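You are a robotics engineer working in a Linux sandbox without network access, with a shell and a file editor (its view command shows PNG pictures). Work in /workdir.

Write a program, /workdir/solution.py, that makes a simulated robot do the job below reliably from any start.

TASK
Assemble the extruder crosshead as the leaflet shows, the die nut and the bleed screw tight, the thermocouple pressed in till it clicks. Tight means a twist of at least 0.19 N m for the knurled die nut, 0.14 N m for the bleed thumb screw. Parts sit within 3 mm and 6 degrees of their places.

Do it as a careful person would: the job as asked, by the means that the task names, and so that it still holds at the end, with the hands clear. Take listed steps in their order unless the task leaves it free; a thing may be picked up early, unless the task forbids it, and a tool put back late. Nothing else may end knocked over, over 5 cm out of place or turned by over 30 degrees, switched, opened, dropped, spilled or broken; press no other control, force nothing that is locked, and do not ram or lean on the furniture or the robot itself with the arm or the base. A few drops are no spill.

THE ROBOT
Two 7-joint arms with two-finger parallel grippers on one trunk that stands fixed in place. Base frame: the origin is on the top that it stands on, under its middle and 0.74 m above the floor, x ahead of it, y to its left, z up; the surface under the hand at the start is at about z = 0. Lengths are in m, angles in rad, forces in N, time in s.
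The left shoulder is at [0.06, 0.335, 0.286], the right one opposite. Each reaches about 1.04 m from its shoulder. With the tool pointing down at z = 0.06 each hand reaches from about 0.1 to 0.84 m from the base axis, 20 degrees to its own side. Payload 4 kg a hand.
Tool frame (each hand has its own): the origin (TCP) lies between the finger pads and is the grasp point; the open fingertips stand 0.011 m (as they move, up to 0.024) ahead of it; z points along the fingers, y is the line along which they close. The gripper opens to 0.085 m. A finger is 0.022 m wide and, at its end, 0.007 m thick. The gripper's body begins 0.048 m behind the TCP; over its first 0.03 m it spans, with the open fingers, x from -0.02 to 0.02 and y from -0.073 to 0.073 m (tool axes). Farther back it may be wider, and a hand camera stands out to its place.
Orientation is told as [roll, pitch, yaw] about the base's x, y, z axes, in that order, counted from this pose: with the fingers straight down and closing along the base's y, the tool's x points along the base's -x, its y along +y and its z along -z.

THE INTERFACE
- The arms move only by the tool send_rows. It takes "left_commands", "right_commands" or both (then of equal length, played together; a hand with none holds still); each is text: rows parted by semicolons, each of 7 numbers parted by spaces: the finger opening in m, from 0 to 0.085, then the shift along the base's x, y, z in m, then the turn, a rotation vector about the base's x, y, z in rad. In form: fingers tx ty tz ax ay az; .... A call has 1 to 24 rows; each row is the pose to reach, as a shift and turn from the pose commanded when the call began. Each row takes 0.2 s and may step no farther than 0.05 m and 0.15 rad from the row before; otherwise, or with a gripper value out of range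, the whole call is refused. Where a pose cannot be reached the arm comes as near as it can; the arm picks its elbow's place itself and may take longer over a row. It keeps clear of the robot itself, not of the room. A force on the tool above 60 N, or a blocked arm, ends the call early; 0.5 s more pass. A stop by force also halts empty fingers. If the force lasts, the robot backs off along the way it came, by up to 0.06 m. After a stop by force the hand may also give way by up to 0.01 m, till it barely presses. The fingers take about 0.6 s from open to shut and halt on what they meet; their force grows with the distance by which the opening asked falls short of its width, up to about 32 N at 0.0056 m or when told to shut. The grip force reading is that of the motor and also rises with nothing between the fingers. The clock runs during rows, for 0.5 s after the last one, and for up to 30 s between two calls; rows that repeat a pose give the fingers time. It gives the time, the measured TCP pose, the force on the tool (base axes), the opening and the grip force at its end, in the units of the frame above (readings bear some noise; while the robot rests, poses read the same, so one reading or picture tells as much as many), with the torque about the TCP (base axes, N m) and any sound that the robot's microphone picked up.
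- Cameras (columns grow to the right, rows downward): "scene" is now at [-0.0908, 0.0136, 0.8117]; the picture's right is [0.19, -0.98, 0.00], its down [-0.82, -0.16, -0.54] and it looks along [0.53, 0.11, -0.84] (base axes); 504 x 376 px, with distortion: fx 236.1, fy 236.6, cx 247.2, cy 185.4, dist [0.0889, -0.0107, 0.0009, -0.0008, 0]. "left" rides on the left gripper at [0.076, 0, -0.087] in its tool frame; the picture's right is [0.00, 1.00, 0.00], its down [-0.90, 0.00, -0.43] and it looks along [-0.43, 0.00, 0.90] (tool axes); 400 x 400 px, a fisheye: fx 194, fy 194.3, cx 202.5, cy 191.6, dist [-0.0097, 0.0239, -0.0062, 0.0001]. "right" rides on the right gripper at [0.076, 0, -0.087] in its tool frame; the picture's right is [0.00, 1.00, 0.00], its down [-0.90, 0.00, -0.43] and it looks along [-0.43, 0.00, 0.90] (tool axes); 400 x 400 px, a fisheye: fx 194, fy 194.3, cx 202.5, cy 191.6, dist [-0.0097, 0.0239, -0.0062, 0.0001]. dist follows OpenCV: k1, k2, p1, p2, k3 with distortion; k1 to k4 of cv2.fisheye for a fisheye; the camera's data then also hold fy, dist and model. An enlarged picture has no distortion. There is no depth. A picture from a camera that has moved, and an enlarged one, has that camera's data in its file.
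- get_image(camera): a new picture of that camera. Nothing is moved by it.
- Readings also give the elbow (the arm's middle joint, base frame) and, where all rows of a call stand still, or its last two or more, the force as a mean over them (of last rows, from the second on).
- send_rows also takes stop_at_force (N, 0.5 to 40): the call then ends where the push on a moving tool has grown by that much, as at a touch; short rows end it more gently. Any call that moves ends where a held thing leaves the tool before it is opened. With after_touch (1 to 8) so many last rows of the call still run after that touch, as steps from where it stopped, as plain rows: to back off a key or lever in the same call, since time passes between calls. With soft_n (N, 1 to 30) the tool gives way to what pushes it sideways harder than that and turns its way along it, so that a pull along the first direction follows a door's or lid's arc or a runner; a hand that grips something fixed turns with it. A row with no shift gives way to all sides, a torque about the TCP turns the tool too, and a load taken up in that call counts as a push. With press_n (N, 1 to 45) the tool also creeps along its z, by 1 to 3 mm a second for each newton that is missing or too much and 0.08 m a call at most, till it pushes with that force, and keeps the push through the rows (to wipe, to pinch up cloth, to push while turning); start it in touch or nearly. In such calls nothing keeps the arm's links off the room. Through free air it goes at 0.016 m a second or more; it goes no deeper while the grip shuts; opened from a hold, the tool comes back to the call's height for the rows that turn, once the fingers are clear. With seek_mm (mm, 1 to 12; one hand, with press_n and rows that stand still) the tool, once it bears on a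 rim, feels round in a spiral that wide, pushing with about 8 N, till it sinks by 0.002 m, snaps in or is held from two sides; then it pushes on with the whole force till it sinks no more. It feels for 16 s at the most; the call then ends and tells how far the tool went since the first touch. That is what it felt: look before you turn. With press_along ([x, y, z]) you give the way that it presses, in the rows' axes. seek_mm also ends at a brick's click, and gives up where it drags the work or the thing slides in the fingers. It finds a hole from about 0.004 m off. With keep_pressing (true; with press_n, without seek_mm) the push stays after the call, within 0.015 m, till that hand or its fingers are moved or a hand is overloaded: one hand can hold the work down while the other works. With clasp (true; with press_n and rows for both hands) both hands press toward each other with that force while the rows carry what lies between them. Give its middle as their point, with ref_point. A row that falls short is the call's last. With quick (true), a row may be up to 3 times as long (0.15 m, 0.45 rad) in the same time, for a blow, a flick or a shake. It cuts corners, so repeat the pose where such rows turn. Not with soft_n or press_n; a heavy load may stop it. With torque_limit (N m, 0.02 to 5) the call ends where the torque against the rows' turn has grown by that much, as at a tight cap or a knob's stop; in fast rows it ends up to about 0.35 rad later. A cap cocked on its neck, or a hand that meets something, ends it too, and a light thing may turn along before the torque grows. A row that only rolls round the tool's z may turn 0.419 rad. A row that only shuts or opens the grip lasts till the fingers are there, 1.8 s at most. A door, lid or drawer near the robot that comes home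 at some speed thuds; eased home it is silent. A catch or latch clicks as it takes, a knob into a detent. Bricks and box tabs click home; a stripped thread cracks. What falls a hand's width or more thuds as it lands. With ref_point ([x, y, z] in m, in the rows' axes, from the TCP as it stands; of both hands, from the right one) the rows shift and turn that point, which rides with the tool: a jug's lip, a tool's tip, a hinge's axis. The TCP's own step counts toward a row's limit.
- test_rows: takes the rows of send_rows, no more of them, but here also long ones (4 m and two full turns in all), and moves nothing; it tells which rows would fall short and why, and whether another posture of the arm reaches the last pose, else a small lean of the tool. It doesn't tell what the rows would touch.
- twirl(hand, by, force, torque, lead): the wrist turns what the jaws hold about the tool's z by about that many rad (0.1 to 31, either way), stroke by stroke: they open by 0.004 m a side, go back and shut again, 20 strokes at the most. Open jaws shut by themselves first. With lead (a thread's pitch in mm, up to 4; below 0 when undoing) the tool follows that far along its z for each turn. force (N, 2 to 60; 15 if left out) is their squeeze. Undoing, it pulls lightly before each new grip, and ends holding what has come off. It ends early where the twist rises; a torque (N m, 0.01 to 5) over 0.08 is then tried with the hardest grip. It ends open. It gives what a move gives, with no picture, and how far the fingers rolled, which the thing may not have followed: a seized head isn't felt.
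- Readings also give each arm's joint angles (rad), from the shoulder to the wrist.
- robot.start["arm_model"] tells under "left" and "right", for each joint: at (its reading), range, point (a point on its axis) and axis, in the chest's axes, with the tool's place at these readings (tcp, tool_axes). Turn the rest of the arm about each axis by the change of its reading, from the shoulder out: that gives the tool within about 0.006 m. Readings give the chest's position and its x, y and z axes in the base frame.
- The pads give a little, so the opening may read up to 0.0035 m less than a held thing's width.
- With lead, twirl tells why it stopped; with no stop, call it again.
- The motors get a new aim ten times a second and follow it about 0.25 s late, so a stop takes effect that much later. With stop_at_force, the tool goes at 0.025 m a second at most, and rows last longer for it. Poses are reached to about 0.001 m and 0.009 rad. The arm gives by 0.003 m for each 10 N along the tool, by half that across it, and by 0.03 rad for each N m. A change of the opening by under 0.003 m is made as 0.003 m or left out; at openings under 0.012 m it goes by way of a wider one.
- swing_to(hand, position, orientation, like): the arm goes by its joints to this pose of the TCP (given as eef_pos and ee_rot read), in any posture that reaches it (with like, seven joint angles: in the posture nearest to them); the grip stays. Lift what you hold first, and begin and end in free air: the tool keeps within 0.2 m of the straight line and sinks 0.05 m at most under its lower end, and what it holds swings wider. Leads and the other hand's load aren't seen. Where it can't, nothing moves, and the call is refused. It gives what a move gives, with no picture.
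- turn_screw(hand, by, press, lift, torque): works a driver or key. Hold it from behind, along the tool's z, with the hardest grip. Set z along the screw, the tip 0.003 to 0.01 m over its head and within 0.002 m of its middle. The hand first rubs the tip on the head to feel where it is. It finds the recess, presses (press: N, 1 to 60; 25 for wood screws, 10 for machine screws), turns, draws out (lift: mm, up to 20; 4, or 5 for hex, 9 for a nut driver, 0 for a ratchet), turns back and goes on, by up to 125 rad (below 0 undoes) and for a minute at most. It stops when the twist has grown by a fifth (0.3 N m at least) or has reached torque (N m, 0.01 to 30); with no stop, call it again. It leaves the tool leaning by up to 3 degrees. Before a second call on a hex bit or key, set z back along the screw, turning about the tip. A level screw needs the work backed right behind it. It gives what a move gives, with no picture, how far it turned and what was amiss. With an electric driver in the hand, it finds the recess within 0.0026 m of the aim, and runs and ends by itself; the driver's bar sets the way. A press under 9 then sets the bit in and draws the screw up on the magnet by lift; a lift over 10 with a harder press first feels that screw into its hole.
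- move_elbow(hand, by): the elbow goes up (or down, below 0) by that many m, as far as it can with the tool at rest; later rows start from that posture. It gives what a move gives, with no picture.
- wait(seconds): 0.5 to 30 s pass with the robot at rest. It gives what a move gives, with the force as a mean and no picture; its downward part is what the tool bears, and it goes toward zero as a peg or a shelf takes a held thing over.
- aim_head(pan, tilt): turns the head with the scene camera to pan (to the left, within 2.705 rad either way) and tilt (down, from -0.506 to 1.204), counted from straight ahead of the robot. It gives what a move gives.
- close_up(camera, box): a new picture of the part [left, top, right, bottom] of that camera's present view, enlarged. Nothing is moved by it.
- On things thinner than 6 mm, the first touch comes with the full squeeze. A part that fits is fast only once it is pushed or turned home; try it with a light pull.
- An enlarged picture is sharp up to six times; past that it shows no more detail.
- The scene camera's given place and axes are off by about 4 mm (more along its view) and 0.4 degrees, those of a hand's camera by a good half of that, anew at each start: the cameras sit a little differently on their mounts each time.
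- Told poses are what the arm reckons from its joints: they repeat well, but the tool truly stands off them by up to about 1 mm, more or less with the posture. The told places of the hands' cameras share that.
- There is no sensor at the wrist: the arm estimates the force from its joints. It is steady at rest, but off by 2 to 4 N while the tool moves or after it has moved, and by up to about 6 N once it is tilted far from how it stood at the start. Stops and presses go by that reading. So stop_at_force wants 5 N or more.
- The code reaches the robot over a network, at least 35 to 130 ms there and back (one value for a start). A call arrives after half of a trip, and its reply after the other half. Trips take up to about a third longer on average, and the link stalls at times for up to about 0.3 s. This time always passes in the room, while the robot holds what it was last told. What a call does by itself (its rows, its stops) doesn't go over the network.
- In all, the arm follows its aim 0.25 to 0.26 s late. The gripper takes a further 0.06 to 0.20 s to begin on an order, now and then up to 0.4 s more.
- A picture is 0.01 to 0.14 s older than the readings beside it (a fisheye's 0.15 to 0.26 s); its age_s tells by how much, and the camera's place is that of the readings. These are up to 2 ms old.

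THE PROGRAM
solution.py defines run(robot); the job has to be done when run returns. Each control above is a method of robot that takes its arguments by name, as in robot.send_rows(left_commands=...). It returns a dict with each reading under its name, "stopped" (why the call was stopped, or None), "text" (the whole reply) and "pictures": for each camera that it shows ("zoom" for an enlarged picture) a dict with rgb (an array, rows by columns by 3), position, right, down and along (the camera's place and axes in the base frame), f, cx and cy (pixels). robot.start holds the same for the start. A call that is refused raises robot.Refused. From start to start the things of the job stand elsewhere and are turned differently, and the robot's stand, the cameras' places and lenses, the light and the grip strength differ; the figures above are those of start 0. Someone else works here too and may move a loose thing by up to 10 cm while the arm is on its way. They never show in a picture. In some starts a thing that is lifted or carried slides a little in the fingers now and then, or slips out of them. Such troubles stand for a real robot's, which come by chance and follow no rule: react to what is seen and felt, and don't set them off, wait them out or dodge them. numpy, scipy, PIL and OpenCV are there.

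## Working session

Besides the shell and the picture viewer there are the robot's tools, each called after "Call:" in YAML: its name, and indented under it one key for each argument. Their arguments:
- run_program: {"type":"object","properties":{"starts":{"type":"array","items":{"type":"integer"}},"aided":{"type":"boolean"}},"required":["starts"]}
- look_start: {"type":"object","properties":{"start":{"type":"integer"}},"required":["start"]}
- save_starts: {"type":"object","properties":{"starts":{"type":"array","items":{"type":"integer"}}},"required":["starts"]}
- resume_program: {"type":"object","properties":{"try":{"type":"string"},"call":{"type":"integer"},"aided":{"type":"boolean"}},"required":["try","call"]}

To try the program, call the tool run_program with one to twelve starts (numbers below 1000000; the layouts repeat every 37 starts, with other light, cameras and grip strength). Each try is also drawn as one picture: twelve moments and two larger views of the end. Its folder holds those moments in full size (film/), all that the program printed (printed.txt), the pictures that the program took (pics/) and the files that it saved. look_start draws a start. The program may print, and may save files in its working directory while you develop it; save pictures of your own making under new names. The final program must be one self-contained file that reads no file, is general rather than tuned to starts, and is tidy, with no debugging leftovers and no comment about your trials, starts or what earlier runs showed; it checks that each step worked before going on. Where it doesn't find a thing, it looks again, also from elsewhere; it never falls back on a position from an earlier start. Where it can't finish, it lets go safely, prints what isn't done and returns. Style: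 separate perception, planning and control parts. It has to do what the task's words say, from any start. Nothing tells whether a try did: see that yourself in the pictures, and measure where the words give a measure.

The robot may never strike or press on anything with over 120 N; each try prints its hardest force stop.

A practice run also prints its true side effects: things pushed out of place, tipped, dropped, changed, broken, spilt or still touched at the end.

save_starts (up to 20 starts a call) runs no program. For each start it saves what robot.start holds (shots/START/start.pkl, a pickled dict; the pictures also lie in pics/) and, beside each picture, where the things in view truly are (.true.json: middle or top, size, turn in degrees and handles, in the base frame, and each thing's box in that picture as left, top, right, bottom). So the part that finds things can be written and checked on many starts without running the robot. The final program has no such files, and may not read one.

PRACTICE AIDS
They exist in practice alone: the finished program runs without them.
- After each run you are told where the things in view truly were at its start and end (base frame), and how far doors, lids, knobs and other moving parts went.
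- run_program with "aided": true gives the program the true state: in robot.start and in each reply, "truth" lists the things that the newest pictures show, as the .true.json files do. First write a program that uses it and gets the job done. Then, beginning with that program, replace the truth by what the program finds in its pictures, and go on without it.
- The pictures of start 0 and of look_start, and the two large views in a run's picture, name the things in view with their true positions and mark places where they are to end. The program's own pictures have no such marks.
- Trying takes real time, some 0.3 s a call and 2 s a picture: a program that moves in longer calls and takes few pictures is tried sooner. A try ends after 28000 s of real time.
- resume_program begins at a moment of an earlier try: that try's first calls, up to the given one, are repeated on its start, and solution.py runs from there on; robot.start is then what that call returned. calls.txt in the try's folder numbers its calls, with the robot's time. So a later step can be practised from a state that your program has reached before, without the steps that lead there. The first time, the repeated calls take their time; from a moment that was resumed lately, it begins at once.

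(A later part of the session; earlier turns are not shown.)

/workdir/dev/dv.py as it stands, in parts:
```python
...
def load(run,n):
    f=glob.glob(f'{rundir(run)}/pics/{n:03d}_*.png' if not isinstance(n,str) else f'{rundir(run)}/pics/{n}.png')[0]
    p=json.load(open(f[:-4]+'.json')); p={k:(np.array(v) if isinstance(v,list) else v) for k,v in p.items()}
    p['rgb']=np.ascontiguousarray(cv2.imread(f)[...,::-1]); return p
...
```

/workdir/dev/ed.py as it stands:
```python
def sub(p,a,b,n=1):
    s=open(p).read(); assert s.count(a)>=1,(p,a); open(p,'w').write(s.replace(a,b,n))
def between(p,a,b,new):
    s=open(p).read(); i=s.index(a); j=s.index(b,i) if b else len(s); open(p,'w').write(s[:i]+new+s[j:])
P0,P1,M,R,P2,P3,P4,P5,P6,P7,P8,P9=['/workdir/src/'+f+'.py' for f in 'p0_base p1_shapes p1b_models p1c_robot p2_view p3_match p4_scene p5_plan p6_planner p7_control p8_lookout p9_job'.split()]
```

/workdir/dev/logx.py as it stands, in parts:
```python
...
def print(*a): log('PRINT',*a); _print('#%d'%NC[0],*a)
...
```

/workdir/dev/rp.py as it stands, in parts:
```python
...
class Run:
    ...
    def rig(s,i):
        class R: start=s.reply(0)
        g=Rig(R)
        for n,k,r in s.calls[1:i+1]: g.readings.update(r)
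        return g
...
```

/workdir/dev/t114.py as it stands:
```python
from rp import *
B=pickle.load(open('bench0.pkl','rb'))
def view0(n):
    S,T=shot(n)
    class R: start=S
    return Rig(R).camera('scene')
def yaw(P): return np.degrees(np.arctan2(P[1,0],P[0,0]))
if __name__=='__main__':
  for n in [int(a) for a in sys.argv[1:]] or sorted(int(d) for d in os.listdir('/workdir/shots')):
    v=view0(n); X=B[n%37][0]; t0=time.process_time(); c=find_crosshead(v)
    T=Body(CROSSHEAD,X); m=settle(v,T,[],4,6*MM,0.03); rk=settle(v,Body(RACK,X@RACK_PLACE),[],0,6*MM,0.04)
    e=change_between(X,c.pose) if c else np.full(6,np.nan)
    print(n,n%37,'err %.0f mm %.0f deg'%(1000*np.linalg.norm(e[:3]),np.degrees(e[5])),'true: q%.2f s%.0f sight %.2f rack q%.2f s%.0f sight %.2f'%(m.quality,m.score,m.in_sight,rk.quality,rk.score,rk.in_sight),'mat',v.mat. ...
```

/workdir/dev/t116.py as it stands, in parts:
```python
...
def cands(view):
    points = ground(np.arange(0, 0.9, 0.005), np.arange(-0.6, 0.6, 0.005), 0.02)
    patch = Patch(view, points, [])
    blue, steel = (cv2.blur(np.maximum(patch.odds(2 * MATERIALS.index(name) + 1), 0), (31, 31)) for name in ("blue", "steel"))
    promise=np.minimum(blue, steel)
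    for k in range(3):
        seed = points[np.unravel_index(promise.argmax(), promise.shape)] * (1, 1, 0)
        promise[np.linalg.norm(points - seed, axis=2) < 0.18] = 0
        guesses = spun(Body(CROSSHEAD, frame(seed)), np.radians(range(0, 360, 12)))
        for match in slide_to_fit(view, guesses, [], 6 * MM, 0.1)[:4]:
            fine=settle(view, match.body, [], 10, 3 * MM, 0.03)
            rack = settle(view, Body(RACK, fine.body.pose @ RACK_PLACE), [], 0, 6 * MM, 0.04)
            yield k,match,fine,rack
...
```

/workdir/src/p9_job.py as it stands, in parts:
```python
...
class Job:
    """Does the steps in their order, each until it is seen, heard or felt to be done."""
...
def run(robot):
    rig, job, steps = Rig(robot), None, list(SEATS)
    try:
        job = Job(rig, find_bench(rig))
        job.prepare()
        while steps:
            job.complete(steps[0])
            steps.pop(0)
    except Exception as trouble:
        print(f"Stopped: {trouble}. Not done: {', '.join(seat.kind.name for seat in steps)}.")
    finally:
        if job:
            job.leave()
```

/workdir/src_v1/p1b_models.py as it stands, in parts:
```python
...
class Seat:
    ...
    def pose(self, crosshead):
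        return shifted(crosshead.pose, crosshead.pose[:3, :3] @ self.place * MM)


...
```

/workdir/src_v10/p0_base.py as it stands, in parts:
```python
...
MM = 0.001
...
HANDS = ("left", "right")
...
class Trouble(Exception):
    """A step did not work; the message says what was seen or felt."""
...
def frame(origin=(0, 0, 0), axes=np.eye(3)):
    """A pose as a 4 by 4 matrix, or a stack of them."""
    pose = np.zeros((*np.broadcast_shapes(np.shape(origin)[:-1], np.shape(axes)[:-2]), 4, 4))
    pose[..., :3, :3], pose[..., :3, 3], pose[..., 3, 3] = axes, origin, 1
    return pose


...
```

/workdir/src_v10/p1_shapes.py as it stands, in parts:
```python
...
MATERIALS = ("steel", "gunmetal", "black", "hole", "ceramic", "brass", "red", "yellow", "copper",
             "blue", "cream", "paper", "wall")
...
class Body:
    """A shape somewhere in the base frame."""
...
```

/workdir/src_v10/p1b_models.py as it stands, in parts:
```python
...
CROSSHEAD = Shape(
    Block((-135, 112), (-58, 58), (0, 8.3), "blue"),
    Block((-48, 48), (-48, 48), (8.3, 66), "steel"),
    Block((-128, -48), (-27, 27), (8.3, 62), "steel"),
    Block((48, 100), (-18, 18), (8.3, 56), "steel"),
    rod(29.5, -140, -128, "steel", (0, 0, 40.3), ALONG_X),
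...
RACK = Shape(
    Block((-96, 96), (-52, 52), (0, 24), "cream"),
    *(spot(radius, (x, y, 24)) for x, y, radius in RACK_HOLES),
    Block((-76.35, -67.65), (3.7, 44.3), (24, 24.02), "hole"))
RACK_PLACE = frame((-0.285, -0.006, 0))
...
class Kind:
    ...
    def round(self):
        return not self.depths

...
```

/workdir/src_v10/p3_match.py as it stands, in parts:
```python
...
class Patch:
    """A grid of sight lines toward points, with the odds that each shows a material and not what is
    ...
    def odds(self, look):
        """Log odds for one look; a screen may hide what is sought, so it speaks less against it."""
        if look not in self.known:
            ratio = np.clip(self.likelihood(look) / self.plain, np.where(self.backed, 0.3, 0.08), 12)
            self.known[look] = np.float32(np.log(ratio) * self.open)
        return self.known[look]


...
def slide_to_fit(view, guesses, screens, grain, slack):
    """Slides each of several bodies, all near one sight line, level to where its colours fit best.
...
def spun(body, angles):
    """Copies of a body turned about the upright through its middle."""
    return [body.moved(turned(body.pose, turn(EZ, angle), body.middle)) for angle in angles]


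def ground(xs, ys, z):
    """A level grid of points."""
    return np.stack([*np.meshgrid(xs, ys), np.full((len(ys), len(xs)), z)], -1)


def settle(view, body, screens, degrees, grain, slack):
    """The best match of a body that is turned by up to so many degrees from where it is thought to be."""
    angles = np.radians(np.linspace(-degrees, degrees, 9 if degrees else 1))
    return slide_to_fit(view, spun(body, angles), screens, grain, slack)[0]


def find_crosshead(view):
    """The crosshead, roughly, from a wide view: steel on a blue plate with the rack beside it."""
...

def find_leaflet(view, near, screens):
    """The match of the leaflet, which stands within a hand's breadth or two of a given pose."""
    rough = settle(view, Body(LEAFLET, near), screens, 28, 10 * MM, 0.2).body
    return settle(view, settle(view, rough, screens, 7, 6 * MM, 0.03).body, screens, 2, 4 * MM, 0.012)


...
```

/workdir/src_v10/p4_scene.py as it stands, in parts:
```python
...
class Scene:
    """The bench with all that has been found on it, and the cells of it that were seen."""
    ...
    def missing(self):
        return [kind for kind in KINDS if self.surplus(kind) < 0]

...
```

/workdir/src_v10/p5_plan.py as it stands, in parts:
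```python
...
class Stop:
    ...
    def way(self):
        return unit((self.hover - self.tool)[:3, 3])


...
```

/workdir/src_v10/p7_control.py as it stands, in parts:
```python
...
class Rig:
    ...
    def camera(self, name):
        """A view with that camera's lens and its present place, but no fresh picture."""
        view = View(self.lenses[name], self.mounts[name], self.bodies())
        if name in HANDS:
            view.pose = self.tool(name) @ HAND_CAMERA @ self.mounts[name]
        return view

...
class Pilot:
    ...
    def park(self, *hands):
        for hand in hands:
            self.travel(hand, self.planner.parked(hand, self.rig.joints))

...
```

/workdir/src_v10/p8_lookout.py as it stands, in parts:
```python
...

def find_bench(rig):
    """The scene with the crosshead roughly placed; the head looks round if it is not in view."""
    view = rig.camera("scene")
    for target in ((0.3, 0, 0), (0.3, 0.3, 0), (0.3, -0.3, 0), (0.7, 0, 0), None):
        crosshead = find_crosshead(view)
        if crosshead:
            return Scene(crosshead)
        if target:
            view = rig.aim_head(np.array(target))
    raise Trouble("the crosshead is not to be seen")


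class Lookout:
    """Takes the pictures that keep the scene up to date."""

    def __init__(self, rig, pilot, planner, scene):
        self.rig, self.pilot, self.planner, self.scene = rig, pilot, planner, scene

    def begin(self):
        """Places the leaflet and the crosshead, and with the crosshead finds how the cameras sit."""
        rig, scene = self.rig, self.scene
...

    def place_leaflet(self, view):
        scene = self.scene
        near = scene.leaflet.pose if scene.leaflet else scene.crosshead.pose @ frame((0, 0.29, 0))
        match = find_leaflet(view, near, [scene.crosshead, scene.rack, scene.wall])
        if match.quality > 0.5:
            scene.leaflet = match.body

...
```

```bash
cd /workdir; cat src/p7_control.py
```

```text
# ======================================================================================
# Control: the robot's moves and readings
# ======================================================================================

class Rig:
    """The robot's controls, with its latest readings."""

    def __init__(self, robot):
        self.robot, self.readings = robot, dict(robot.start)
        self.lenses = dict(robot.start["pictures"])
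        self.arms = {hand: Arm(robot.start["arm_model"][hand], np.array(robot.start["chest position"]))
                     for hand in HANDS}
        self.asked = {hand: WIDEST for hand in HANDS}
        self.mounts = {camera: np.eye(4) for camera in self.lenses}
        self.clicked = False    # whether a click has been heard in the present step

    def call(self, name, **arguments):
        try:
            reply = getattr(self.robot, name)(**arguments)
        except self.robot.Refused as refusal:
            raise Refusal(f"{name} was refused: {refusal}") from refusal
        self.readings.update(reply)
        self.clicked |= any(line.startswith("heard") and ("snap" in line or "click" in line)
                            for line in reply["text"].splitlines())
        return reply

    @property
    def joints(self):
        return {hand: np.array(self.readings[f"{hand}_joint angles"]) for hand in HANDS}

    def tool(self, hand):
        axes = Rotation.from_euler("xyz", self.readings[f"{hand}_ee_rot"]).as_matrix() @ FINGERS_DOWN
        return frame(self.readings[f"{hand}_eef_pos"], axes)

    def width(self, hand):
        return self.readings[f"{hand}_width"]

    def bodies(self):
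        """The robot as it stands."""
        arms = (self.arms[hand].bodies(self.joints[hand], self.width(hand), self.tool(hand)) for hand in HANDS)
        return [TRUNK, *chain(*arms)]

    def send(self, hand, steps, **options):
        """Sends rows, given as shifts and turns, with the opening last asked."""
        rows = "; ".join(" ".join(f"{value:.5f}" for value in (self.asked[hand], *step)) for step in steps)
        return self.call("send_rows", **{f"{hand}_commands": rows}, **options)

    def move(self, hand, *poses, stride=0.025, rest=0, **options):
        """Takes the tool straight through the poses, then rests for so many rows."""
        path = [self.tool(hand)]
        for pose in poses:
            start, change = path[-1], change_between(path[-1], pose)
            count = int(max(np.linalg.norm(change[:3]) / stride, np.linalg.norm(change[3:]) / 0.13)) + 1
            path += [changed(start, change * (k + 1) / count) for k in range(count)]
        path += path[-1:] * rest
        for k in range(0, len(path) - 1, 24):
            reply = self.send(hand, [change_between(path[k], pose) for pose in path[k + 1:k + 25]], **options)
            if reply["stopped"]:
                break
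        return reply

    def glide(self, hand, *poses, near=8 * MM, **options):
        """A move through free air, which has to end near its aim."""
        stopped = self.move(hand, *poses, **options)["stopped"]
        if stopped:
            raise Trouble(f"the {hand} hand was stopped: {stopped}")
        if not alike(self.tool(hand), poses[-1], near, 10 * near):
            raise Trouble(f"the {hand} hand fell short of its aim")

    def stay(self, hand, rows, **options):
        return self.send(hand, np.zeros((rows, 6)), **options)

    def fingers(self, hand, opening):
        self.asked[hand] = opening
        self.stay(hand, 2)

    def twirl(self, hand, **arguments):
        reply = self.call("twirl", hand=hand, **arguments)
        self.asked[hand] = min(self.width(hand), WIDEST)
        return reply

    def swing(self, hand, joints):
        """Takes the arm straight through its joints to a posture; whether the robot agreed to."""
        pose = self.arms[hand].tool_pose(joints)
        angles = Rotation.from_matrix(pose[:3, :3] @ FINGERS_DOWN).as_euler("xyz")
        try:
            reply = self.call("swing_to", hand=hand, position=pose[:3, 3].tolist(), orientation=angles.tolist(),
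                              like=joints.tolist())
        except Refusal:
            return False
        if reply["stopped"]:
            trouble = Trouble if "left the tool" in reply["stopped"] else Bump
            raise trouble(f"the {hand} arm was stopped on its way: {reply['stopped']}")
        return True

    def camera(self, name):
        """A view with that camera's lens and its present place, but no fresh picture."""
        view = View(self.lenses[name], self.mounts[name], self.bodies())
        if name in HANDS:
            view.pose = self.tool(name) @ HAND_CAMERA @ self.mounts[name]
        return view

    def aim_head(self, target):
        """Turns the head toward a point, and gives its whole view."""
        x, y, z = target - self.camera("scene").eye
        self.call("aim_head", pan=float(np.arctan2(y, x)), tilt=float(min(np.arctan2(-z, np.hypot(x, y)), 1.2)))
        self.call("wait", seconds=0.5)
        self.lenses["scene"] = self.call("get_image", camera="scene")["pictures"]["scene"]
        return self.camera("scene")

    def close_up(self, name, target, span):
        """An enlarged picture that is about `span` wide at the target."""
        camera = self.camera(name)
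        half = np.clip(span / camera.pixel_size(target) / 2, camera.size[0] / 12, camera.size[0] / 3)
        half = half * camera.size / camera.size[0]
        middle = np.clip(camera.project(target), half, camera.size - half)
        box = np.r_[middle - half, middle + half].round().astype(int).tolist()
        return View(self.call("close_up", camera=name, box=box)["pictures"]["zoom"], self.mounts[name], camera.robot)


class Pilot:
    """Takes the arms from place to place along planned routes."""

    def __init__(self, rig, planner):
        self.rig, self.planner = rig, planner
        self.at_work = HANDS[0]     # the hand that was last sent somewhere

    def travel(self, hand, goal, load=()):
        """Brings an arm into a posture; `load` are points of what it holds, in the tool frame."""
        rig, arm = self.rig, self.rig.arms[hand]
        points = np.vstack([hand_points(round(rig.width(hand) / MM)), *load])
        lowest = placed(rig.tool(hand), points)[:, 2].min()
        if lowest < TALLEST:
            rig.glide(hand, shifted(rig.tool(hand), (TALLEST + 0.03 - lowest) * EZ))
        for _ in range(4):
            start = rig.joints[hand]
            if np.abs(goal - start).max() < 0.3 and alike(arm.tool_pose(goal), arm.tool_pose(start), 0.025, 0.05):
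                return
            route = self.planner.space(hand, rig.joints[other(hand)]).route(start, goal, points)
            if not route:
                self.planner.dead_ends[hand] += [start, goal]
                raise Trouble(f"the {hand} arm has no clear way")
            for posture in (piece for a, b in zip([start, *route], route) for piece in arm.strides(a, b)):
                with self.backing_off(hand):
                    if not self.swing(hand, posture):
                        break
        raise Trouble(f"the {hand} arm does not take the posture planned for it")

    @contextmanager
    def backing_off(self, hand):
        """If the arm meets something, it goes back, and later routes keep away from that place."""
        start = self.rig.joints[hand]
        try:
            yield
        except Bump:
            self.planner.bumps.append(Body(BUMP, self.rig.tool(hand)))
            self.swing(hand, start)
            raise

    def swing(self, hand, posture):
        """Takes an arm straight through its joints; whether it came near the posture. A swing that the
        robot refuses is halved, and a short one is driven in rows."""
        rig, start = self.rig, self.rig.joints[hand]
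        if not rig.swing(hand, posture):
            if np.abs(posture - start).max() > 0.35:
                return self.swing(hand, (start + posture) / 2) and self.swing(hand, posture)
            rig.glide(hand, *map(rig.arms[hand].tool_pose, ((start + posture) / 2, posture)), near=0.02)
        return np.abs(posture - rig.joints[hand]).max() < 0.3

    def park(self, *hands):
        for hand in hands:
            self.travel(hand, self.planner.parked(hand, self.rig.joints))

    def go_to(self, hand, posture, tool, opening, load=()):
        """Brings a hand to rest at a tool pose and opening, with the other arm out of the way."""
        self.park(other(hand))
        self.at_work = hand
        self.travel(hand, posture, load)
        self.rig.asked[hand] = opening
        self.rig.glide(hand, tool, rest=3)

    @contextmanager
    def down_at(self, hand, stop):
        """However the work at a stop ends, the hand goes back up as high as its hover."""
        try:
            yield
        except Trouble:
            self.planner.shunned.append(stop.tool)
            raise
        finally:
            self.rise(hand, stop)

    def rise(self, hand, stop):
        for _ in range(3):
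            tool = self.rig.tool(hand)
            height = (stop.hover - tool)[:3, 3] @ stop.way
            steps = (shifted(tool, share * height * stop.way) for share in (0.05, 0.15, 1))
            if not self.rig.move(hand, *steps, rest=2)["stopped"]:
                return
        raise Trouble(f"the {hand} hand does not come up freely")


# ======================================================================================
# Control: handling the parts
# ======================================================================================

OVER_HEAD = 22 * MM * EZ    # from the grip on a screw or nut to where the pads are clear of it
LANDINGS = 9                # how often a part is tried at its seat before it is gripped anew


@dataclass(eq=False)
class Hold:
    """A part in a hand."""
    hand: str
    kind: Kind
    grip: Grip

    def part(self, tool):
        return Part(self.kind.shape, tool @ inverse(self.grip.pose), self.kind, quality=1.0)


class Handler:
    """Takes parts up, sets them down, and fits and fastens them, by sight and by touch."""

    def __init__(self, rig, pilot, planner, scene):
        self.rig, self.pilot, self.planner, self.scene, self.hold = rig, pilot, planner, scene, None

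    def take(self, part, leg):
        """Grips a loose part and lifts it to the hover."""
        rig, hand, grip = self.rig, leg.hand, leg.grip
        part, pick = self.approach(part, leg)
        with self.pilot.down_at(hand, pick):
            rig.glide(hand, shifted(pick.tool, 0.045 * pick.way), rest=2)
            found, support = self.pinpoint(hand, part)
            tool = grip.tool_at(found, pick.tool)
            rig.move(hand, shifted(tool, 0.035 * pick.way), tool, stop_at_force=10)
            if not alike(tool, rig.tool(hand), 2.5 * MM, 0.1):
                raise Trouble(f"the fingers met something on their way to the {part.kind.name}")
            rig.fingers(hand, 0)
            width = rig.width(hand)
            if not (3 * MM if grip.rough else grip.width - 2.5 * MM) < width < grip.width + 2.5 * MM:
                self.scene.disown(part, mistaken=support < 0.7)
                rig.fingers(hand, grip.opening(TAKING_GAP) * MM)
                raise Trouble(f"the fingers shut to {width / MM:.1f} mm on the {part.kind.name}")
            self.scene.loose.remove(part)
            self.hold = Hold(hand, part.kind, grip)

    def approach(self, part, leg):
        """Brings the open hand over a part; gives the part as it is seen from there, and the stop for it."""
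        rig, hand, opening = self.rig, leg.hand, leg.grip.opening(TAKING_GAP) * MM
        self.pilot.go_to(hand, leg.pick.joints, leg.pick.hover, opening)
        part = self.scene.sighted(rig.close_up(hand, part.middle, 0.3), part)
        station = replace(self.planner.at_part(part, rig.joints), leeway=MM)
        picks = station.handiest(hand, leg.grip, rig.joints[hand], 4)
        if not picks:
            raise Trouble(f"the {part.kind.name} lies otherwise than it seemed from afar")
        self.pilot.go_to(hand, picks[0].joints, picks[0].hover, opening)
        return part, picks[0]

    def pinpoint(self, hand, part):
        """A part as it is measured from just over it, and the share of its edges that was found. It has
        to be where it was thought to be, unless the trunk is in the camera's way."""
        view = self.rig.close_up(hand, part.middle, 0.04 + 2 * part.shape.radius)
        found, support = self.scene.measure(view, part)
        if support < 0.3 and TRUNK.hides(part.middle[None], view.eye)[0]:
            return part, support
        if support < 0.3:
            self.scene.disown(part)
            raise Trouble(f"the {part.kind.name} is not where it was thought to be")
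        if not found.resembles(part, 5 * MM):
            self.scene.exchange(part, found)
            raise Trouble(f"the {part.kind.name} lies otherwise than it seemed")
        return found, support

    def holding(self):
        """Whether the part that was taken is still between the fingers."""
        if self.hold and self.rig.width(self.hold.hand) < 2 * MM:
            self.hold = None
        return bool(self.hold)

    def regard(self):
        """Measures how the held part sits in the fingers; gives the view and the part."""
        rig, hold = self.rig, self.hold
        if not self.holding():
            raise Trouble("the part has slipped out of the fingers")
        tool = rig.tool(hold.hand)
        part = hold.part(tool)
        view = rig.close_up(hold.hand, (part.middle + part.pose[:3, 3]) / 2, 0.1 + 1.5 * part.shape.radius)
        part, support = measure_held(view, part, tool, hold.grip.width, self.scene.fixed())
        if support < 0.25:
            raise Trouble(f"the {hold.kind.name} does not sit in the fingers as it was taken")
        hold.grip = Grip(inverse(part.pose) @ tool, hold.grip.width)
        return view, part

    def carry_to(self, station):
        """Brings the held part to the hover of a station, and gives the stop there."""
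        hand, kind, grip = self.hold.hand, self.hold.kind, self.hold.grip
        stops = replace(station, leeway=3 * MM).handiest(hand, grip, self.rig.joints[hand])
        if not stops:
            raise Trouble(f"the {kind.name} cannot be put down as it sits in the fingers")
        self.pilot.go_to(hand, stops[0].joints, stops[0].hover, 0, local(grip.pose, kind.shape.skin(6 * MM)))
        return stops[0]

    def release(self):
        self.rig.fingers(self.hold.hand, self.hold.grip.opening(LEAVING_GAP) * MM)
        self.hold = None

    def set_down(self, station):
        """Leaves the held part at a rest on the bench."""
        rig, hold = self.rig, self.hold
        stop = self.carry_to(station)
        if not hold.grip.rough:
            with suppress(Trouble):
                self.regard()
                if not alike(hold.grip.tool_at(station.part, stop.tool), stop.tool, 0.02, 0.1):
                    stop = self.carry_to(station)
        if not self.holding():
            raise Trouble(f"the {hold.kind.name} has slipped out of the fingers")
        with self.pilot.down_at(hold.hand, stop):
            tool = hold.grip.tool_at(station.part, stop.tool)
            if not alike(tool, stop.tool, 0.02, 0.1):
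                tool = stop.tool
            rig.glide(hold.hand, shifted(tool, 0.04 * stop.way))
            rig.move(hold.hand, shifted(tool, 5 * MM * stop.way), shifted(tool, -8 * MM * EZ), stop_at_force=6)
            part = hold.part(rig.tool(hold.hand))
            astray = (part.middle - station.part.middle) * (1, 1, 0)
            self.scene.loose.append(part.moved(shifted(station.part.pose, astray)))
            self.release()

    def put_aside(self):
        """Sets down whatever is still held, on any free place."""
        if self.holding():
            rests = self.planner.at_rests(self.hold.kind, self.planner.spaces(self.rig.joints))
            for rest in sorted(rests, key=lambda rest: rest.leaning(self.hold.grip).min()):
                with suppress(Trouble):
                    self.set_down(rest)
                if not self.holding():
                    return
            self.let_go()

    def let_go(self):
        """Lowers the held part onto whatever is under it, and leaves it there."""
        rig, hold, tool = self.rig, self.hold, self.rig.tool(self.hold.hand)
        rig.move(hold.hand, shifted(tool, -tool[2, 3] * EZ), stop_at_force=6)
        if hold.part(rig.tool(hold.hand)).lowest < TALLEST:
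            self.release()
        rig.glide(hold.hand, tool)
        if self.holding():
            raise Trouble(f"the {hold.kind.name} cannot be put down")

    def insert(self, seat, station):
        """Leaves the held part in its seat. Where it meets the rim, it is lifted and tried a little aside."""
        misses = []
        for _ in range(LANDINGS):
            stop = self.carry_to(station)
            with self.pilot.down_at(self.hold.hand, stop):
                home = self.lower(seat, stop, next_spot(misses, stop.tool[:3, 1]))
                if home is not None:
                    if self.sinks(seat, home):
                        return self.release()
                    misses.append((self.rig.tool(self.hold.hand) - home)[:3, 3] * (1, 1, 0))
        self.planner.shunned.append(stop.tool)
        raise Trouble(f"the {seat.kind.name} does not go in")

    def aim(self, seat):
        """The tool's pose that has the held part at home, as both look from here."""
        view, part = self.regard()
        crosshead = measure_crosshead(view, self.scene.crosshead, [part, *self.scene.fitted.values()])
        return self.hold.grip.tool_at(seat.part(crosshead), self.rig.tool(self.hold.hand))

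    def lower(self, seat, stop, aside):
        """Lowers the held part till it bears. Gives the tool's pose that has it at home, or None
        if it has shifted too far in the fingers for this stop."""
        for ups, rest in (((seat.clear + 7,), 2), ((seat.clear + 5, -6), 0)):
            home = self.aim(seat)
            if not alike(home, stop.tool, 8 * MM, 0.07):
                return None
            poses = (shifted(home, aside + up * MM * EZ) for up in ups)
            self.rig.move(self.hold.hand, *poses, rest=rest, stop_at_force=8)
        return home

    def sinks(self, seat, home):
        """Whether the lowered part has gone in, if need be after a harder push."""
        rig, hand = self.rig, self.hold.hand

        def height():
            if not self.holding():
                raise Trouble("the part has slipped out of the fingers")
            return (rig.tool(hand) - home)[2, 3] / MM - seat.thread

        if height() > 2.5:
            rig.move(hand, shifted(rig.tool(hand), -(height() + 6) * MM * EZ), stop_at_force=14)
        return height() < max(2.5, (seat.mouth - seat.thread) / 4)

    def seated(self, hand, seat):
        """The part at a seat, and its height over home, as a hand's camera shows them."""
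        view = self.rig.close_up(hand, seat.part(self.scene.crosshead).middle + 0.01 * EZ, 0.15)
        part, height = self.scene.seated(view, seat)
        if not part:
            raise Trouble(f"the {seat.kind.name} is not to be seen at its seat")
        return part, height

    def click_in(self, seat):
        """Pushes on a part with shut fingers; whether it clicked."""
        rig, grip = self.rig, pushing_grip(seat.kind)
        hand, stop, _ = self.planner.from_above(self.scene.fitted[seat], grip, rig.joints)
        self.pilot.go_to(hand, stop.joints, stop.hover, 0)
        tool = grip.tool_at(upright(self.seated(hand, seat)[0]), stop.tool)
        with self.pilot.down_at(hand, stop):
            rig.glide(hand, shifted(tool, 8 * MM * EZ))
            rig.move(hand, shifted(tool, -10 * MM * EZ), stop_at_force=8)
            for force in (seat.push, 1.4 * seat.push, 1.8 * seat.push):
                if not rig.clicked:
                    rig.stay(hand, 8, press_n=force)
        return rig.clicked

    def screw_in(self, seat):
        """Turns a part down its thread for as long as the arm's posture allows; whether it is tight. That takes
        three stalls in a row at the full twist, and a stall in which the part hardly moved counts as two."""
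        rig, grip, heights, stalls = self.rig, turning_grip(seat.kind), [], 0
        hand, stop, stroke = self.planner.from_above(self.scene.fitted[seat], grip, rig.joints, STROKES)
        self.pilot.go_to(hand, stop.joints, stop.hover, grip.opening(TAKING_GAP) * MM)
        space = self.planner.space(hand, rig.joints[other(hand)], self.scene.fitted[seat])
        four_turns = round(4 * np.pi / stroke)
        with self.pilot.down_at(hand, stop):
            rig.glide(hand, shifted(stop.tool, OVER_HEAD), rest=2)
            while True:
                part, height = self.seated(hand, seat)
                heights.append(height)
                tool = grip.tool_at(upright(part), stop.tool)
                if stalls > 2 or (len(heights) > four_turns and heights[-1 - four_turns] - height < MM):
                    if height < 2.5 * MM:
                        return stalls > 2
                    self.unscrew(hand, seat, tool, height, stroke)
                    raise Trouble(f"the {seat.kind.name} stays {height / MM:.1f} mm above its seat")
                if not space.rolls(rig.joints[hand], shifted(tool, OVER_HEAD), stroke, 8 * MM)[0]:
                    return False
                rolled, stalled = self.turn_once(hand, seat, tool, stroke)
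                stalls = stalls + 1 + (rolled < 0.3) if stalled else 0

    def turn_once(self, hand, seat, tool, stroke):
        """One stroke of the wrist, from over a part and back there; how far it rolled, and whether it
        stalled. A stroke below zero undoes the part."""
        rig, wound = self.rig, tool @ frame(axes=turn(EZ, -stroke))
        rig.glide(hand, shifted(wound, OVER_HEAD))
        rig.move(hand, wound, stop_at_force=10)
        if not alike(wound, rig.tool(hand), 4 * MM, 0.1):
            raise Trouble(f"the fingers met something on their way to the {seat.kind.name}")
        twist, lead = (seat.twist, seat.lead) if stroke > 0 else (1.5 * seat.twist, -seat.lead)
        reply = rig.twirl(hand, by=float(2 * stroke), force=15, torque=twist, lead=lead)
        if stroke < 0:
            rig.fingers(hand, turning_grip(seat.kind).opening(TAKING_GAP) * MM)
        rig.glide(hand, shifted(rig.tool(hand), OVER_HEAD), shifted(tool, OVER_HEAD), rest=1)
        return reply["fingers rolled"], "twist" in (reply["stopped"] or "")

    def unscrew(self, hand, seat, tool, height, stroke):
        """Backs a part off its thread, and counts it as loose again."""
        left = max(seat.thread - height / MM, 0)
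        for risen in np.arange(0, left + seat.lead, seat.lead * stroke / np.pi):
            self.turn_once(hand, seat, shifted(tool, min(risen, left) * MM * EZ), -stroke)
        self.scene.loose.append(self.seated(hand, seat)[0])
        del self.scene.fitted[seat]
```

```bash
cd /workdir; cat src/p6_planner.py; cat src/p0_base.py | head -40
```

```text
@dataclass(eq=False)
class Outlook:
    """A place for a hand's camera."""
    camera: np.ndarray
    joints: np.ndarray
    cost: float


class Planner:
    """Plans for either hand in the scene as it is known, with the other hand parked."""

    def __init__(self, arms, scene):
        self.arms, self.scene = arms, scene
        self.shunned = []                   # the tool poses at which something went wrong
        self.dead_ends = defaultdict(list)  # for each hand, the postures to which no way was found
        self.bumps = []                     # the places where an arm met something unknown
        self.stands = [TRUNK, *(arm.column for arm in arms.values())]

    def forget_mishaps(self):
        for record in (self.shunned, self.dead_ends, self.bumps):
            record.clear()

    def space(self, hand, other_joints, without=None, berth=BERTH):
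        other_arm = self.arms[other(hand)].bodies(other_joints, WIDEST)
        return Space(self.arms[hand], self.scene.things(without), self.scene.bulky() + self.bumps, other_arm,
                     self.shunned, self.dead_ends[hand], berth)

    def parked(self, hand, joints):
        """A high posture out of the head's view. It leans away from a seat that is close by, or else
        outward once the other arm has been short of room."""
        arm = self.arms[hand]
        side, roll = np.sign(arm.shoulder[1]), np.clip(joints[hand][6], -2.8, 2.8)
        x, y = min(((seat.part(self.scene.crosshead).middle - arm.shoulder)[:2] for seat in SEATS), key=np.linalg.norm)
        away = [(np.arctan2(y, x), -0.45, side * 1.5)] if np.hypot(x, y) < 0.17 else []
        leans = (0.4, 0.1, -0.3) if self.dead_ends[other(hand)] else (-0.3, 0.1)
        shoulders = away + [(side * bearing, lean, 0) for bearing in (0.7, 0.35, 0, -0.3) for lean in leans]
        choice = np.array([(bearing * arm.axes[0, 2], lean, twist * arm.axes[2, 2], 1 - lean * (not twist),
                            0, 1.5, roll) for bearing, lean, twist in shoulders])
        rooms = Space(arm, [], self.scene.bulky() + self.bumps, [], berth=0.04).whole_room(choice, hand_points(85))
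        return choice[rooms.round(3).argmax()]

    def spaces(self, joints, without=None, berth=BERTH):
        return {hand: self.space(hand, self.parked(other(hand), joints), without, berth) for hand in HANDS}

    def at_part(self, part, joints):
        """The station at which a loose part is taken. The hand may come as near the leaflet as the part lies."""
        in_hole = part.axis[2] > 0.9 and self.scene.sunk(part) > 2 * MM
        berth = np.clip(-self.scene.sunk(part, self.scene.bulky()), 0, BERTH)
        return Station(part, self.spaces(joints, part, berth), TAKING_GAP, enclosed=in_hole)

    def at_seat(self, seat, spaces):
        part = seat.part(self.scene.crosshead)
        return Station(part, spaces, LEAVING_GAP, max(seat.clear * MM + 0.03, 0.1 - part.pose[2, 3]), enclosed=True)

    def at_rests(self, kind, spaces, without=None):
        """Stations at which a part may be set down on the bench."""
        poses = [frame(spot, turn(EZ, yaw)) @ rest for spot in self.free_spots(without) for rest in kind.steady_rests()
                 for yaw in np.radians(range(0, 360, 360 if kind.round and abs(rest[2, 2]) > 0.99 else 45))]
        return [Station(Part(kind.shape, pose, kind), spaces, TAKING_GAP) for pose in poses]

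    def free_spots(self, without):
        """A few places on the bench, seen to be empty, that suit both hands."""
        spots = self.scene.places()[self.scene.seen]
        room = Obstacles([*self.scene.screens(without), *self.stands]).distance(spots + 0.02 * EZ, 0.12)
        stretch = np.array([np.linalg.norm((spots - arm.shoulder)[:, :2], axis=1) for arm in self.arms.values()])
        merit = 2 * room - (np.abs(stretch - 0.47) - 0.08).clip(0).sum(0) - 0.5 * (spots[:, 0] < 0.1)
        merit[(room < 0.05) | (self.scene.inset(spots) < 0.08)] = -np.inf
        chosen = []
        while len(chosen) < 3 and np.isfinite(merit.max()):
            chosen.append(spots[merit.argmax()])
            merit[np.linalg.norm(spots - chosen[-1], axis=1) < 0.12] = -np.inf
        return chosen

    def leg(self, part, seat, joints):
        """The next leg that brings a part toward its seat, or None."""
        source = self.at_part(part, joints)
        rests = lru_cache(lambda: self.at_rests(part.kind, source.spaces, part))
        return first_leg(source, self.at_seat(seat, source.spaces), rests, joints)

    def shifting(self, part, joints):
        """A leg that takes a part to a free place as it lies, if need be with a rough grip; or None."""
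        source, rough = self.at_part(part, joints), pinches(part)
        if not source.usable(joints, rough):
            return None
        rest = shifted(part.pose, -np.r_[part.middle[:2], part.lowest])
        places = (replace(part, pose=frame(spot, turn(EZ, yaw)) @ rest, floor=0.0)
                  for spot in self.free_spots(None) for yaw in np.radians(range(0, 360, 45)))
        legs = (best_leg(source, Station(place, source.spaces, TAKING_GAP), joints, 3, rough) for place in places)
        return min(islice(filter(None, legs), 6), key=lambda leg: leg.cost, default=None)

    def clearing(self, part, seat, joints):
        """For a part that has no way to its seat: it or a part in its way, and a leg to a free place; or None."""
        station = self.at_seat(seat, self.spaces(joints, part))
        crowded = (part if station.usable(joints) else station.part).middle
        for near in sorted(self.scene.loose, key=lambda near: level_distance(near.middle, crowded)):
            if level_distance(near.middle, crowded) < 0.13 and (leg := self.shifting(near, joints)):
                return near, leg
        return None

    def from_above(self, part, grip, joints, strokes=(0.0,)):
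        """The best hand and stop for a grip on a part at its seat, and the first of some strokes by
        which there is room to roll the tool."""
        for stroke in strokes:
            station = Station(part, self.spaces(joints, part), TAKING_GAP, 0.09, True, stroke)
            ways = [(hand, stop, stroke) for hand in HANDS for stop in station.stops(hand, grip)]
            if ways:
                return min(ways, key=lambda way: way[1].cost + effort(joints[way[0]], way[1].joints))
        raise Trouble(f"neither hand can get over the {part.kind.name}")

    def outlooks(self, hand, target, distance, joints):
        """Places from which a hand's camera has a clear sight of a point, the handiest first."""
        arm, space = self.arms[hand], self.spaces(joints)[hand]
        cameras = []
        for bearing, dip in product(np.radians(range(0, 360, 20)), np.radians((85, 65, 50, 35))):
            along = np.array([np.cos(dip) * np.cos(bearing), np.cos(dip) * np.sin(bearing), -np.sin(dip)])
            right = np.array([-np.sin(bearing), np.cos(bearing), 0])
            cameras.append(frame(target - distance * along, np.c_[right, np.cross(along, right), along]))
        tools = np.array(cameras) @ inverse(HAND_CAMERA)
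        numbers, postures, costs = space.reaching(tools)
        costs = costs + effort(joints[hand], postures) + 2 * (0.9 + np.array(cameras)[numbers, 2, 2]).clip(0)
        points = placed(tools, hand_points(85))
        free = (space.room(points).min(1) > 20 * MM) & (points[..., 2].min(1) > 0.11)
        screens = [*self.scene.bulky(), *self.stands]
        around = target + 0.025 * np.array([EX, -EX, EY, -EY, EZ])
        for k in np.argsort(costs):
            if free[numbers[k]]:
                free[numbers[k]], camera = False, cameras[numbers[k]]
                if not any(body.hides(around, camera[:3, 3]).any() for body in screens):
                    yield Outlook(camera, arm.follow(postures[k], tools[numbers[k]])[0][0], costs[k])
"""Assemble the extruder crosshead as its leaflet shows.

The file has five parts: models (the shapes of the parts, the bench and the robot), perception
(finding and measuring those shapes in pictures), planning (grips, postures and clear paths),
control (guarded moves) and the job itself. Lengths are in m unless a name or note says mm.
"""
from collections import defaultdict
from contextlib import contextmanager, suppress
from dataclasses import dataclass, replace
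from functools import cached_property, lru_cache
from itertools import chain, islice, product

import cv2
import numpy as np
from scipy.optimize import least_squares
from scipy.spatial.transform import Rotation

MM = 0.001
EX, EY, EZ = np.eye(3)
HANDS = ("left", "right")


def other(hand):
    return HANDS[hand == "left"]


class Trouble(Exception):
    """A step did not work; the message says what was seen or felt."""


class Refusal(Trouble):
    """The robot refused a call."""


class Bump(Trouble):
    """An arm met something on its way."""


class Lost(Trouble):
    """A part was sought all over the bench in vain."""
```

```bash
cd /workdir/dev; cat ed.py; cat build.sh; cat logx.py | head -60; python3 - <<'EOF'
import pickle, numpy as np
B=pickle.load(open('bench0.pkl','rb'))
print(np.array([[*B[n][0][:2,3],np.degrees(np.arctan2(B[n][0][1,0],B[n][0][0,0]))] for n in range(37)]).round(2).tolist())
EOF
```

```text
def sub(p,a,b,n=1):
    s=open(p).read(); assert s.count(a)>=1,(p,a); open(p,'w').write(s.replace(a,b,n))
def between(p,a,b,new):
    s=open(p).read(); i=s.index(a); j=s.index(b,i) if b else len(s); open(p,'w').write(s[:i]+new+s[j:])
P0,P1,M,R,P2,P3,P4,P5,P6,P7,P8,P9=['/workdir/src/'+f+'.py' for f in 'p0_base p1_shapes p1b_models p1c_robot p2_view p3_match p4_scene p5_plan p6_planner p7_control p8_lookout p9_job'.split()]
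#!/bin/bash
# build.sh [dev files...] : solution.py = src + dev files
cd /workdir; cat src/p*.py > solution.py; for f in "$@"; do cat dev/$f >> solution.py; done; python3 -m py_compile solution.py && wc -l solution.py


# ---- dev logging
import time, pickle, traceback, resource
np.set_printoptions(precision=4,suppress=True,linewidth=200)
if 'REPLAY' not in globals():
    LOG=open('log.txt','w'); REC=open('replies.pkl','wb')
    def log(*a,_p=print): _p(*a,file=LOG,flush=True)
else: REC=None
_call=Rig.call; NC=[0]
def _slim(r):
    r=dict(r)
    if r.get('pictures'): r['pictures']={k:{a:b for a,b in p.items() if a!='rgb'} for k,p in r['pictures'].items()}
    return r
_init=Rig.__init__
def _init2(self,robot):
    if REC: pickle.dump(('start',{},_slim(robot.start)),REC); REC.flush()
    _init(self,robot)
Rig.__init__=_init2
def _logged(self,name,**k):
    h=k.get('hand') or ('left' if 'left_commands' in k else 'right' if 'right_commands' in k else None)
    opts={a:b for a,b in k.items() if a not in('left_commands','right_commands','hand','position','orientation','like')}
    NC[0]+=1
    try: r=_call(self,name,**k)
    except Refusal as e:
        if REC: pickle.dump((name,k,str(e)),REC); REC.flush()
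        NC[0]-=1; log('  #%d'%NC[0],name,h,'REFUSED',e,self.joints[h].round(2) if h else '',np.round(k.get('like',0),2)); raise
    if REC: pickle.dump((name,k,_slim(r)),REC); REC.flush()
    if h:
        extra=np.round(self.joints[h]-k['like'],2) if 'like' in k else self.joints[h].round(2)
        log('  #%d'%NC[0],'%.1f'%r['time_s'],name,h[0],opts or '',(self.tool(h)[:3,3]*1000).round(1),'w%.1f'%(self.width(h)*1000),'F',np.round(self.readings[h+'_wrist_force'],1),'q',extra)
        known=('time_s','left_','right_','chest','head','left j','right j')
        for l in r['text'].split('\n'):
            if l.strip() and not l.startswith(known): log('      |',l[:200])
    else: log('  #%d'%NC[0],name,opts)
    return r
Rig.call=_logged
def show(p): return '%s%s t%d q%.2f'%(p.kind.name.split()[-1][:4],(p.middle*1000).round().astype(int),np.degrees(np.arccos(np.clip(p.axis[2],-1,1))),p.quality)
_update=Scene.update
def _update2(self,view):
    a=list(self.loose); t=time.process_time(); _update(self,view)
    log('    update %.1fs'%(time.process_time()-t),'-',[show(p) for p in a if p not in self.loose],'+',[show(p) for p in self.loose if p not in a])
Scene.update=_update2
_cal=calibrate
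def calibrate(c,v):
    r=_cal(c,v); log('CAL',r[0].pose[:2,3],np.degrees(np.arctan2(r[0].pose[1,0],r[0].pose[0,0])).round(2),'was',c.pose[:2,3],{h:(len(v[h]),(m[:3,3]*1000).round(1),np.degrees(Rotation.from_matrix(m[:3,:3]).as_rotvec()).round(2)) for h,m in r[1].items()}); return r
_hm=head_mount
def head_mount(v,b):
    m=_hm(v,b); log('HEAD',(m[:3,3]*1000).round(1),np.degrees(Rotation.from_matrix(m[:3,:3]).as_rotvec()).round(2)); return m
def usage(): return 'cpu %.0fs mem %dMB'%(time.process_time(),resource.getrusage(resource.RUSAGE_SELF).ru_maxrss/1024)
def pd(a,b): d=inverse(a)@b; return '%s/%s'%((d[:3,3]*1000).round(1),np.degrees(Rotation.from_matrix(d[:3,:3]).as_rotvec()).round(1))
def wrap(owner,name,post=None,pre=None):
    f=globals()[name] if owner is None else getattr(owner,name)
    def g(*a,**k):
        if pre: log(pre(*a,**k))
        t=time.process_time(); r=f(*a,**k)
        if post: log('   ',name,'%.1fs'%(time.process_time()-t),post(r,*a,**k))
        return r
    if owner is None: globals()[name]=g
    else: setattr(owner,name,g)
[[0.54, 0.05, 180.0], [0.35, 0.21, -136.0], [0.25, -0.06, -90.0], [0.2, 0.19, -90.0], [0.54, 0.05, 180.0], [0.26, -0.06, -90.0], [0.21, 0.1, -90.0], [0.54, 0.05, 180.0], [0.25, -0.16, -90.0], [0.25, -0.16, -90.0], [0.25, -0.06, -90.0], [0.26, -0.07, -90.0], [0.15, -0.16, -90.0], [0.55, 0.05, 180.0], [0.25, -0.06, -90.0], [0.25, 0.25, -90.0], [0.24, -0.17, -90.0], [0.26, -0.06, -90.0], [0.25, -0.01, -90.0], [0.28, 0.21, -134.0], [0.25, -0.16, -90.0], [0.55, 0.05, 180.0], [0.25, 0.04, -90.0], [0.25, -0.11, -90.0], [0.25, -0.01, -90.0], [0.54, 0.05, 180.0], [0.26, -0.07, -90.0], [0.25, -0.06, -90.0], [0.2, -0.06, -90.0], [0.24, -0.06, -90.0], [0.25, 0.04, -90.0], [0.54, 0.05, 180.0], [0.34, 0.21, -136.0], [0.35, 0.21, -134.0],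 [0.35, 0.21, -134.0], [0.2, 0.04, -90.0], [0.21, -0.22, -90.0]]
```

```bash
cd /workdir/dev; export OMP_NUM_THREADS=1 OPENBLAS_NUM_THREADS=1; python3 - <<'EOF'
from ed import *
between(P3,"        for match in slide_to_fit(view, guesses, [], 6 * MM, 0.1)[:4]:","def find_leaflet",'''        for rough in slide_to_fit(view, guesses, [], 6 * MM, 0.1)[:4]:
            match = settle(view, rough.body, [], 10, 3 * MM, 0.03)
            rack = settle(view, Body(RACK, match.body.pose @ RACK_PLACE), [], 0, 6 * MM, 0.04)
            merit = match.score * match.quality + max(rack.score, 0) * rack.quality / 2
            if match.quality > 0.7 and merit > best[0]:
                best = merit, match.body
    return best[1]


''')
between(P8,"def find_bench(rig):","class Lookout:",'''def seek_crosshead(rig, *views):
    """The crosshead, roughly placed; the head looks round if it is in none of the views at hand."""
    targets = np.array([(0.35, 0, 0), (0.3, 0.3, 0), (0.3, -0.3, 0), (0.7, 0, 0)])
    for view in chain(views, map(rig.aim_head, targets)):
        if crosshead := find_crosshead(view):
            return crosshead
    raise Trouble("the crosshead is not to be seen")


''')
sub(P8,'''    def place_leaflet(self, view):''','''    def start_over(self):
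        """Forgets the leaflet, and seeks the crosshead anew with the hands out of the way."""
        self.pilot.park(*HANDS)
        self.scene.crosshead, self.scene.leaflet = seek_crosshead(self.rig), None

    def place_leaflet(self, view):''')
sub(P9,'''        for _ in range(3):
            try:
                self.lookout.begin()''','''        for attempt in range(3):
            try:
                if attempt:
                    self.lookout.start_over()
                self.lookout.begin()''')
sub(P9,"job = Job(rig, find_bench(rig))",'job = Job(rig, Scene(seek_crosshead(rig, rig.camera("scene"))))')
EOF
grep -rn "find_bench" *.py | head; ./build.sh logx.py; timeout 560 python3 t114.py | awk '{print $1,$2,$3,$4,$5,$6,$7,$(NF-1),$NF}' | column -c 200
```

```text
x2.py:4:        scene=find_bench(rig); planner=Planner(rig.arms,scene); pilot=Pilot(rig,planner); look=Lookout(rig,pilot,planner,scene)
2729 solution.pybash: column: command not found
```

```bash
cd /workdir/dev; export OMP_NUM_THREADS=1 OPENBLAS_NUM_THREADS=1; timeout 560 python3 t114.py > t114.out; awk '{printf "%s:%smm/%sd/%s ", $1,$4,$6,$NF}' t114.out; echo; grep -c BAD t114.out
```

```text
0:1mm/0d/3.3s 1:2mm/2d/3.5s 2:2mm/-1d/3.3s 3:2mm/-1d/3.9s 4:0mm/2d/3.9s 5:2mm/1d/3.8s 6:0mm/-1d/4.2s 7:1mm/0d/4.3s 8:2mm/1d/3.9s 9:2mm/1d/3.4s 10:2mm/-2d/3.7s 11:2mm/1d/3.6s 12:2mm/-1d/3.6s 13:2mm/-2d/4.6s 14:1mm/-1d/4.2s 15:1mm/1d/4.0s 16:2mm/-1d/2.7s 17:3mm/1d/2.9s 18:2mm/-1d/3.1s 19:1mm/-0d/2.8s 20:3mm/-1d/2.5s 21:2mm/-2d/3.2s 22:3mm/1d/3.0s 23:1mm/1d/3.1s 24:2mm/1d/3.4s 25:2mm/0d/3.0s 26:2mm/1d/3.0s 27:3mm/1d/3.2s 28:3mm/-1d/2.9s 29:0mm/-1d/2.5s 30:1mm/-1d/2.8s 31:0mm/0d/2.7s 32:2mm/-1d/2.9s 33:2mm/-0d/2.8s 34:2mm/-0d/3.1s 35:1mm/-1d/2.4s 36:2mm/-1d/2.5s 237:16mm/1d/2.8s 274:14mm/-1d/3.1s 300:4mm/0d/3.8s 301:10mm/1d/2.8s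 302:10mm/-1d/3.6s 303:8mm/0d/2.6s 304:7mm/-1d/2.8s 305:2mm/1d/2.3s 306:7mm/1d/2.7s 307:15mm/-2d/3.7s 308:7mm/-1d/3.7s 309:8mm/0d/3.7s 311:17mm/-1d/3.6s 348:13mm/-1d/3.8s 385:8mm/1d/3.8s 422:6mm/-1d/3.1s 459:17mm/1d/3.7s 496:15mm/-1d/3.6s 533:5mm/1d/3.7s 570:5mm/-1d/3.2s 1000:6mm/2d/3.2s 1003:8mm/0d/2.7s 1007:2mm/1d/3.0s 1011:7mm/-1d/2.3s 1014:12mm/-1d/2.4s 1020:11mm/0d/2.4s 1027:5mm/-1d/2.5s 1032:8mm/-0d/2.5s 1033:2mm/-0d/2.5s 1037:10mm/2d/2.5s 1051:8mm/1d/2.4s 1057:11mm/0d/2.2s 1069:8mm/-0d/3.8s 1070:4mm/-0d/2.3s 1074:10mm/2d/2.4s 1088:12mm/-1d/2.3s 1094:9mm/0d/3.8s 1125:13mm/1d/3.6s 1131:10mm/0d/2.8s 1162:8mm/-1d/3.0s 
0
```

```bash
cd /workdir/dev; cat > wrong.py <<'EOF'


_fc=find_crosshead; _first=[1]
def find_crosshead(view):
    if not _first: 
        r=_fc(view); print('refound',r and r.pose[:2,3]); return r
    _first.pop()
    points = ground(np.arange(0, 0.9, 0.005), np.arange(-0.6, 0.6, 0.005), 0.02)
    patch = Patch(view, points, [])
    blue, steel = (cv2.blur(np.maximum(patch.odds(2 * MATERIALS.index(name) + 1), 0), (31, 31)) for name in ("blue", "steel"))
    promise, best = np.minimum(blue, steel), (0, None)
    for _ in range(3):
        seed = points[np.unravel_index(promise.argmax(), promise.shape)] * (1, 1, 0)
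        promise[np.linalg.norm(points - seed, axis=2) < 0.18] = 0
        guesses = spun(Body(CROSSHEAD, frame(seed)), np.radians(range(0, 360, 12)))
        for match in slide_to_fit(view, guesses, [], 6 * MM, 0.1)[:4]:
            rack = settle(view, Body(RACK, match.body.pose @ RACK_PLACE), [], 0, 6 * MM, 0.04)
            if match.quality > 0.4 and match.score + max(rack.score, 0) > best[0]:
                best = match.score + max(rack.score, 0), match.body
    r=settle(view, best[1], [], 10, 3 * MM, 0.03).body; print('first',r.pose[:2,3]); return r
def _complete(self,seat):
    print('crosshead',self.scene.crosshead.pose[:2,3],'missing',[k.name for k in self.scene.missing()]); raise Trouble('test ends')
Job.complete=_complete
EOF
./build.sh logx.py wrong.py
```

```text
2752 solution.py
```

Call:
run_program:
  starts: [237]
  aided: true

```text
start 237: the program ran to its end; ended at 106 s after 53 calls; force stops 0; side effects: none; picture: runs/024_start237/film.png
truly, at the start (base frame, m): cartridge heater middle [0.327, 0.366, 0.033], turned -136.0 degrees; cartridge heater middle [0.34, 0.422, 0.033], turned -131.0 degrees; cartridge heater middle [0.149, 0.554, 0.033], turned -143.0 degrees; cartridge heater middle [0.201, 0.679, 0.033], turned 131.0 degrees; screen slide middle [0.061, 0.407, 0.032], turned 50.0 degrees; flow cartridge middle [0.38, 0.153, 0.034], turned -75.0 degrees; guide tip middle [0.346, 0.468, 0.02], turned -60.0 degrees; die cup middle [0.247, 0.041, 0.017], turned 30.0 degrees; extrusion die middle [0.07, -0.099, 0.009], turned 19.0 degrees; thrust ring middle [0.121, -0.216, 0.005], turned -117.0 degrees; knurled die nut middle [0.13, 0.117, 0.032], turned -81.0 degrees; yellow thermocouple middle [-0.004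, 0.506, 0.008], turned 2.0 degrees; bleed thumb screw middle [0.372, 0.534, 0.016], turned 13.0 degrees; leaflet middle [0.537, 0.263, 0.133], turned -90.0 degrees
truly, at the end (base frame, m): cartridge heater middle [0.327, 0.366, 0.033], turned -136.0 degrees; cartridge heater middle [0.34, 0.422, 0.033], turned -131.0 degrees; cartridge heater middle [0.149, 0.554, 0.033], turned -143.0 degrees; cartridge heater middle [0.201, 0.679, 0.033], turned 131.0 degrees; screen slide middle [0.061, 0.407, 0.032], turned 50.0 degrees; flow cartridge middle [0.38, 0.153, 0.034], turned -75.0 degrees; guide tip middle [0.346, 0.468, 0.02], turned -60.0 degrees; die cup middle [0.247, 0.041, 0.017], turned 30.0 degrees; extrusion die middle [0.07, -0.099, 0.009], turned 19.0 degrees; thrust ring middle [0.121, -0.216, 0.005], turned -117.0 degrees; knurled die nut middle [0.13, 0.117, 0.032], turned -81.0 degrees; yellow thermocouple middle [-0.004, 0.506, 0.008], turned 2.0 degrees; bleed thumb screw middle [0.372, 0.534, 0.016], turned 13.0 degrees
#0 first [0.505  0.2128]
#5 Looking over the bench: the crosshead does not look as expected.
#8 refound [0.2575 0.2342]
#53 crosshead [0.2491 0.2396] missing ['cartridge heater', 'screen slide']
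#53 Stopped: test ends. Not done: cartridge heater, cartridge heater, cartridge heater, cartridge heater, screen slide, thermocouple, bleed screw, flow cartridge, guide tip, die cup, extrusion die, thrust ring, die nut.
cpu 30s mem 168MB
```

```bash
cd /workdir; dev/build.sh; awk 'length>120' src/*.py | wc -l; cp -r src src_v11; md5sum solution.py; tail -5 solution.py
```

```text
2639 solution.py
0
158adf5298f96610665c31771862d492  solution.py
    except Exception as trouble:
        print(f"Stopped: {trouble}. Not done: {', '.join(seat.kind.name for seat in steps)}.")
    finally:
        if job:
            job.leave()
```

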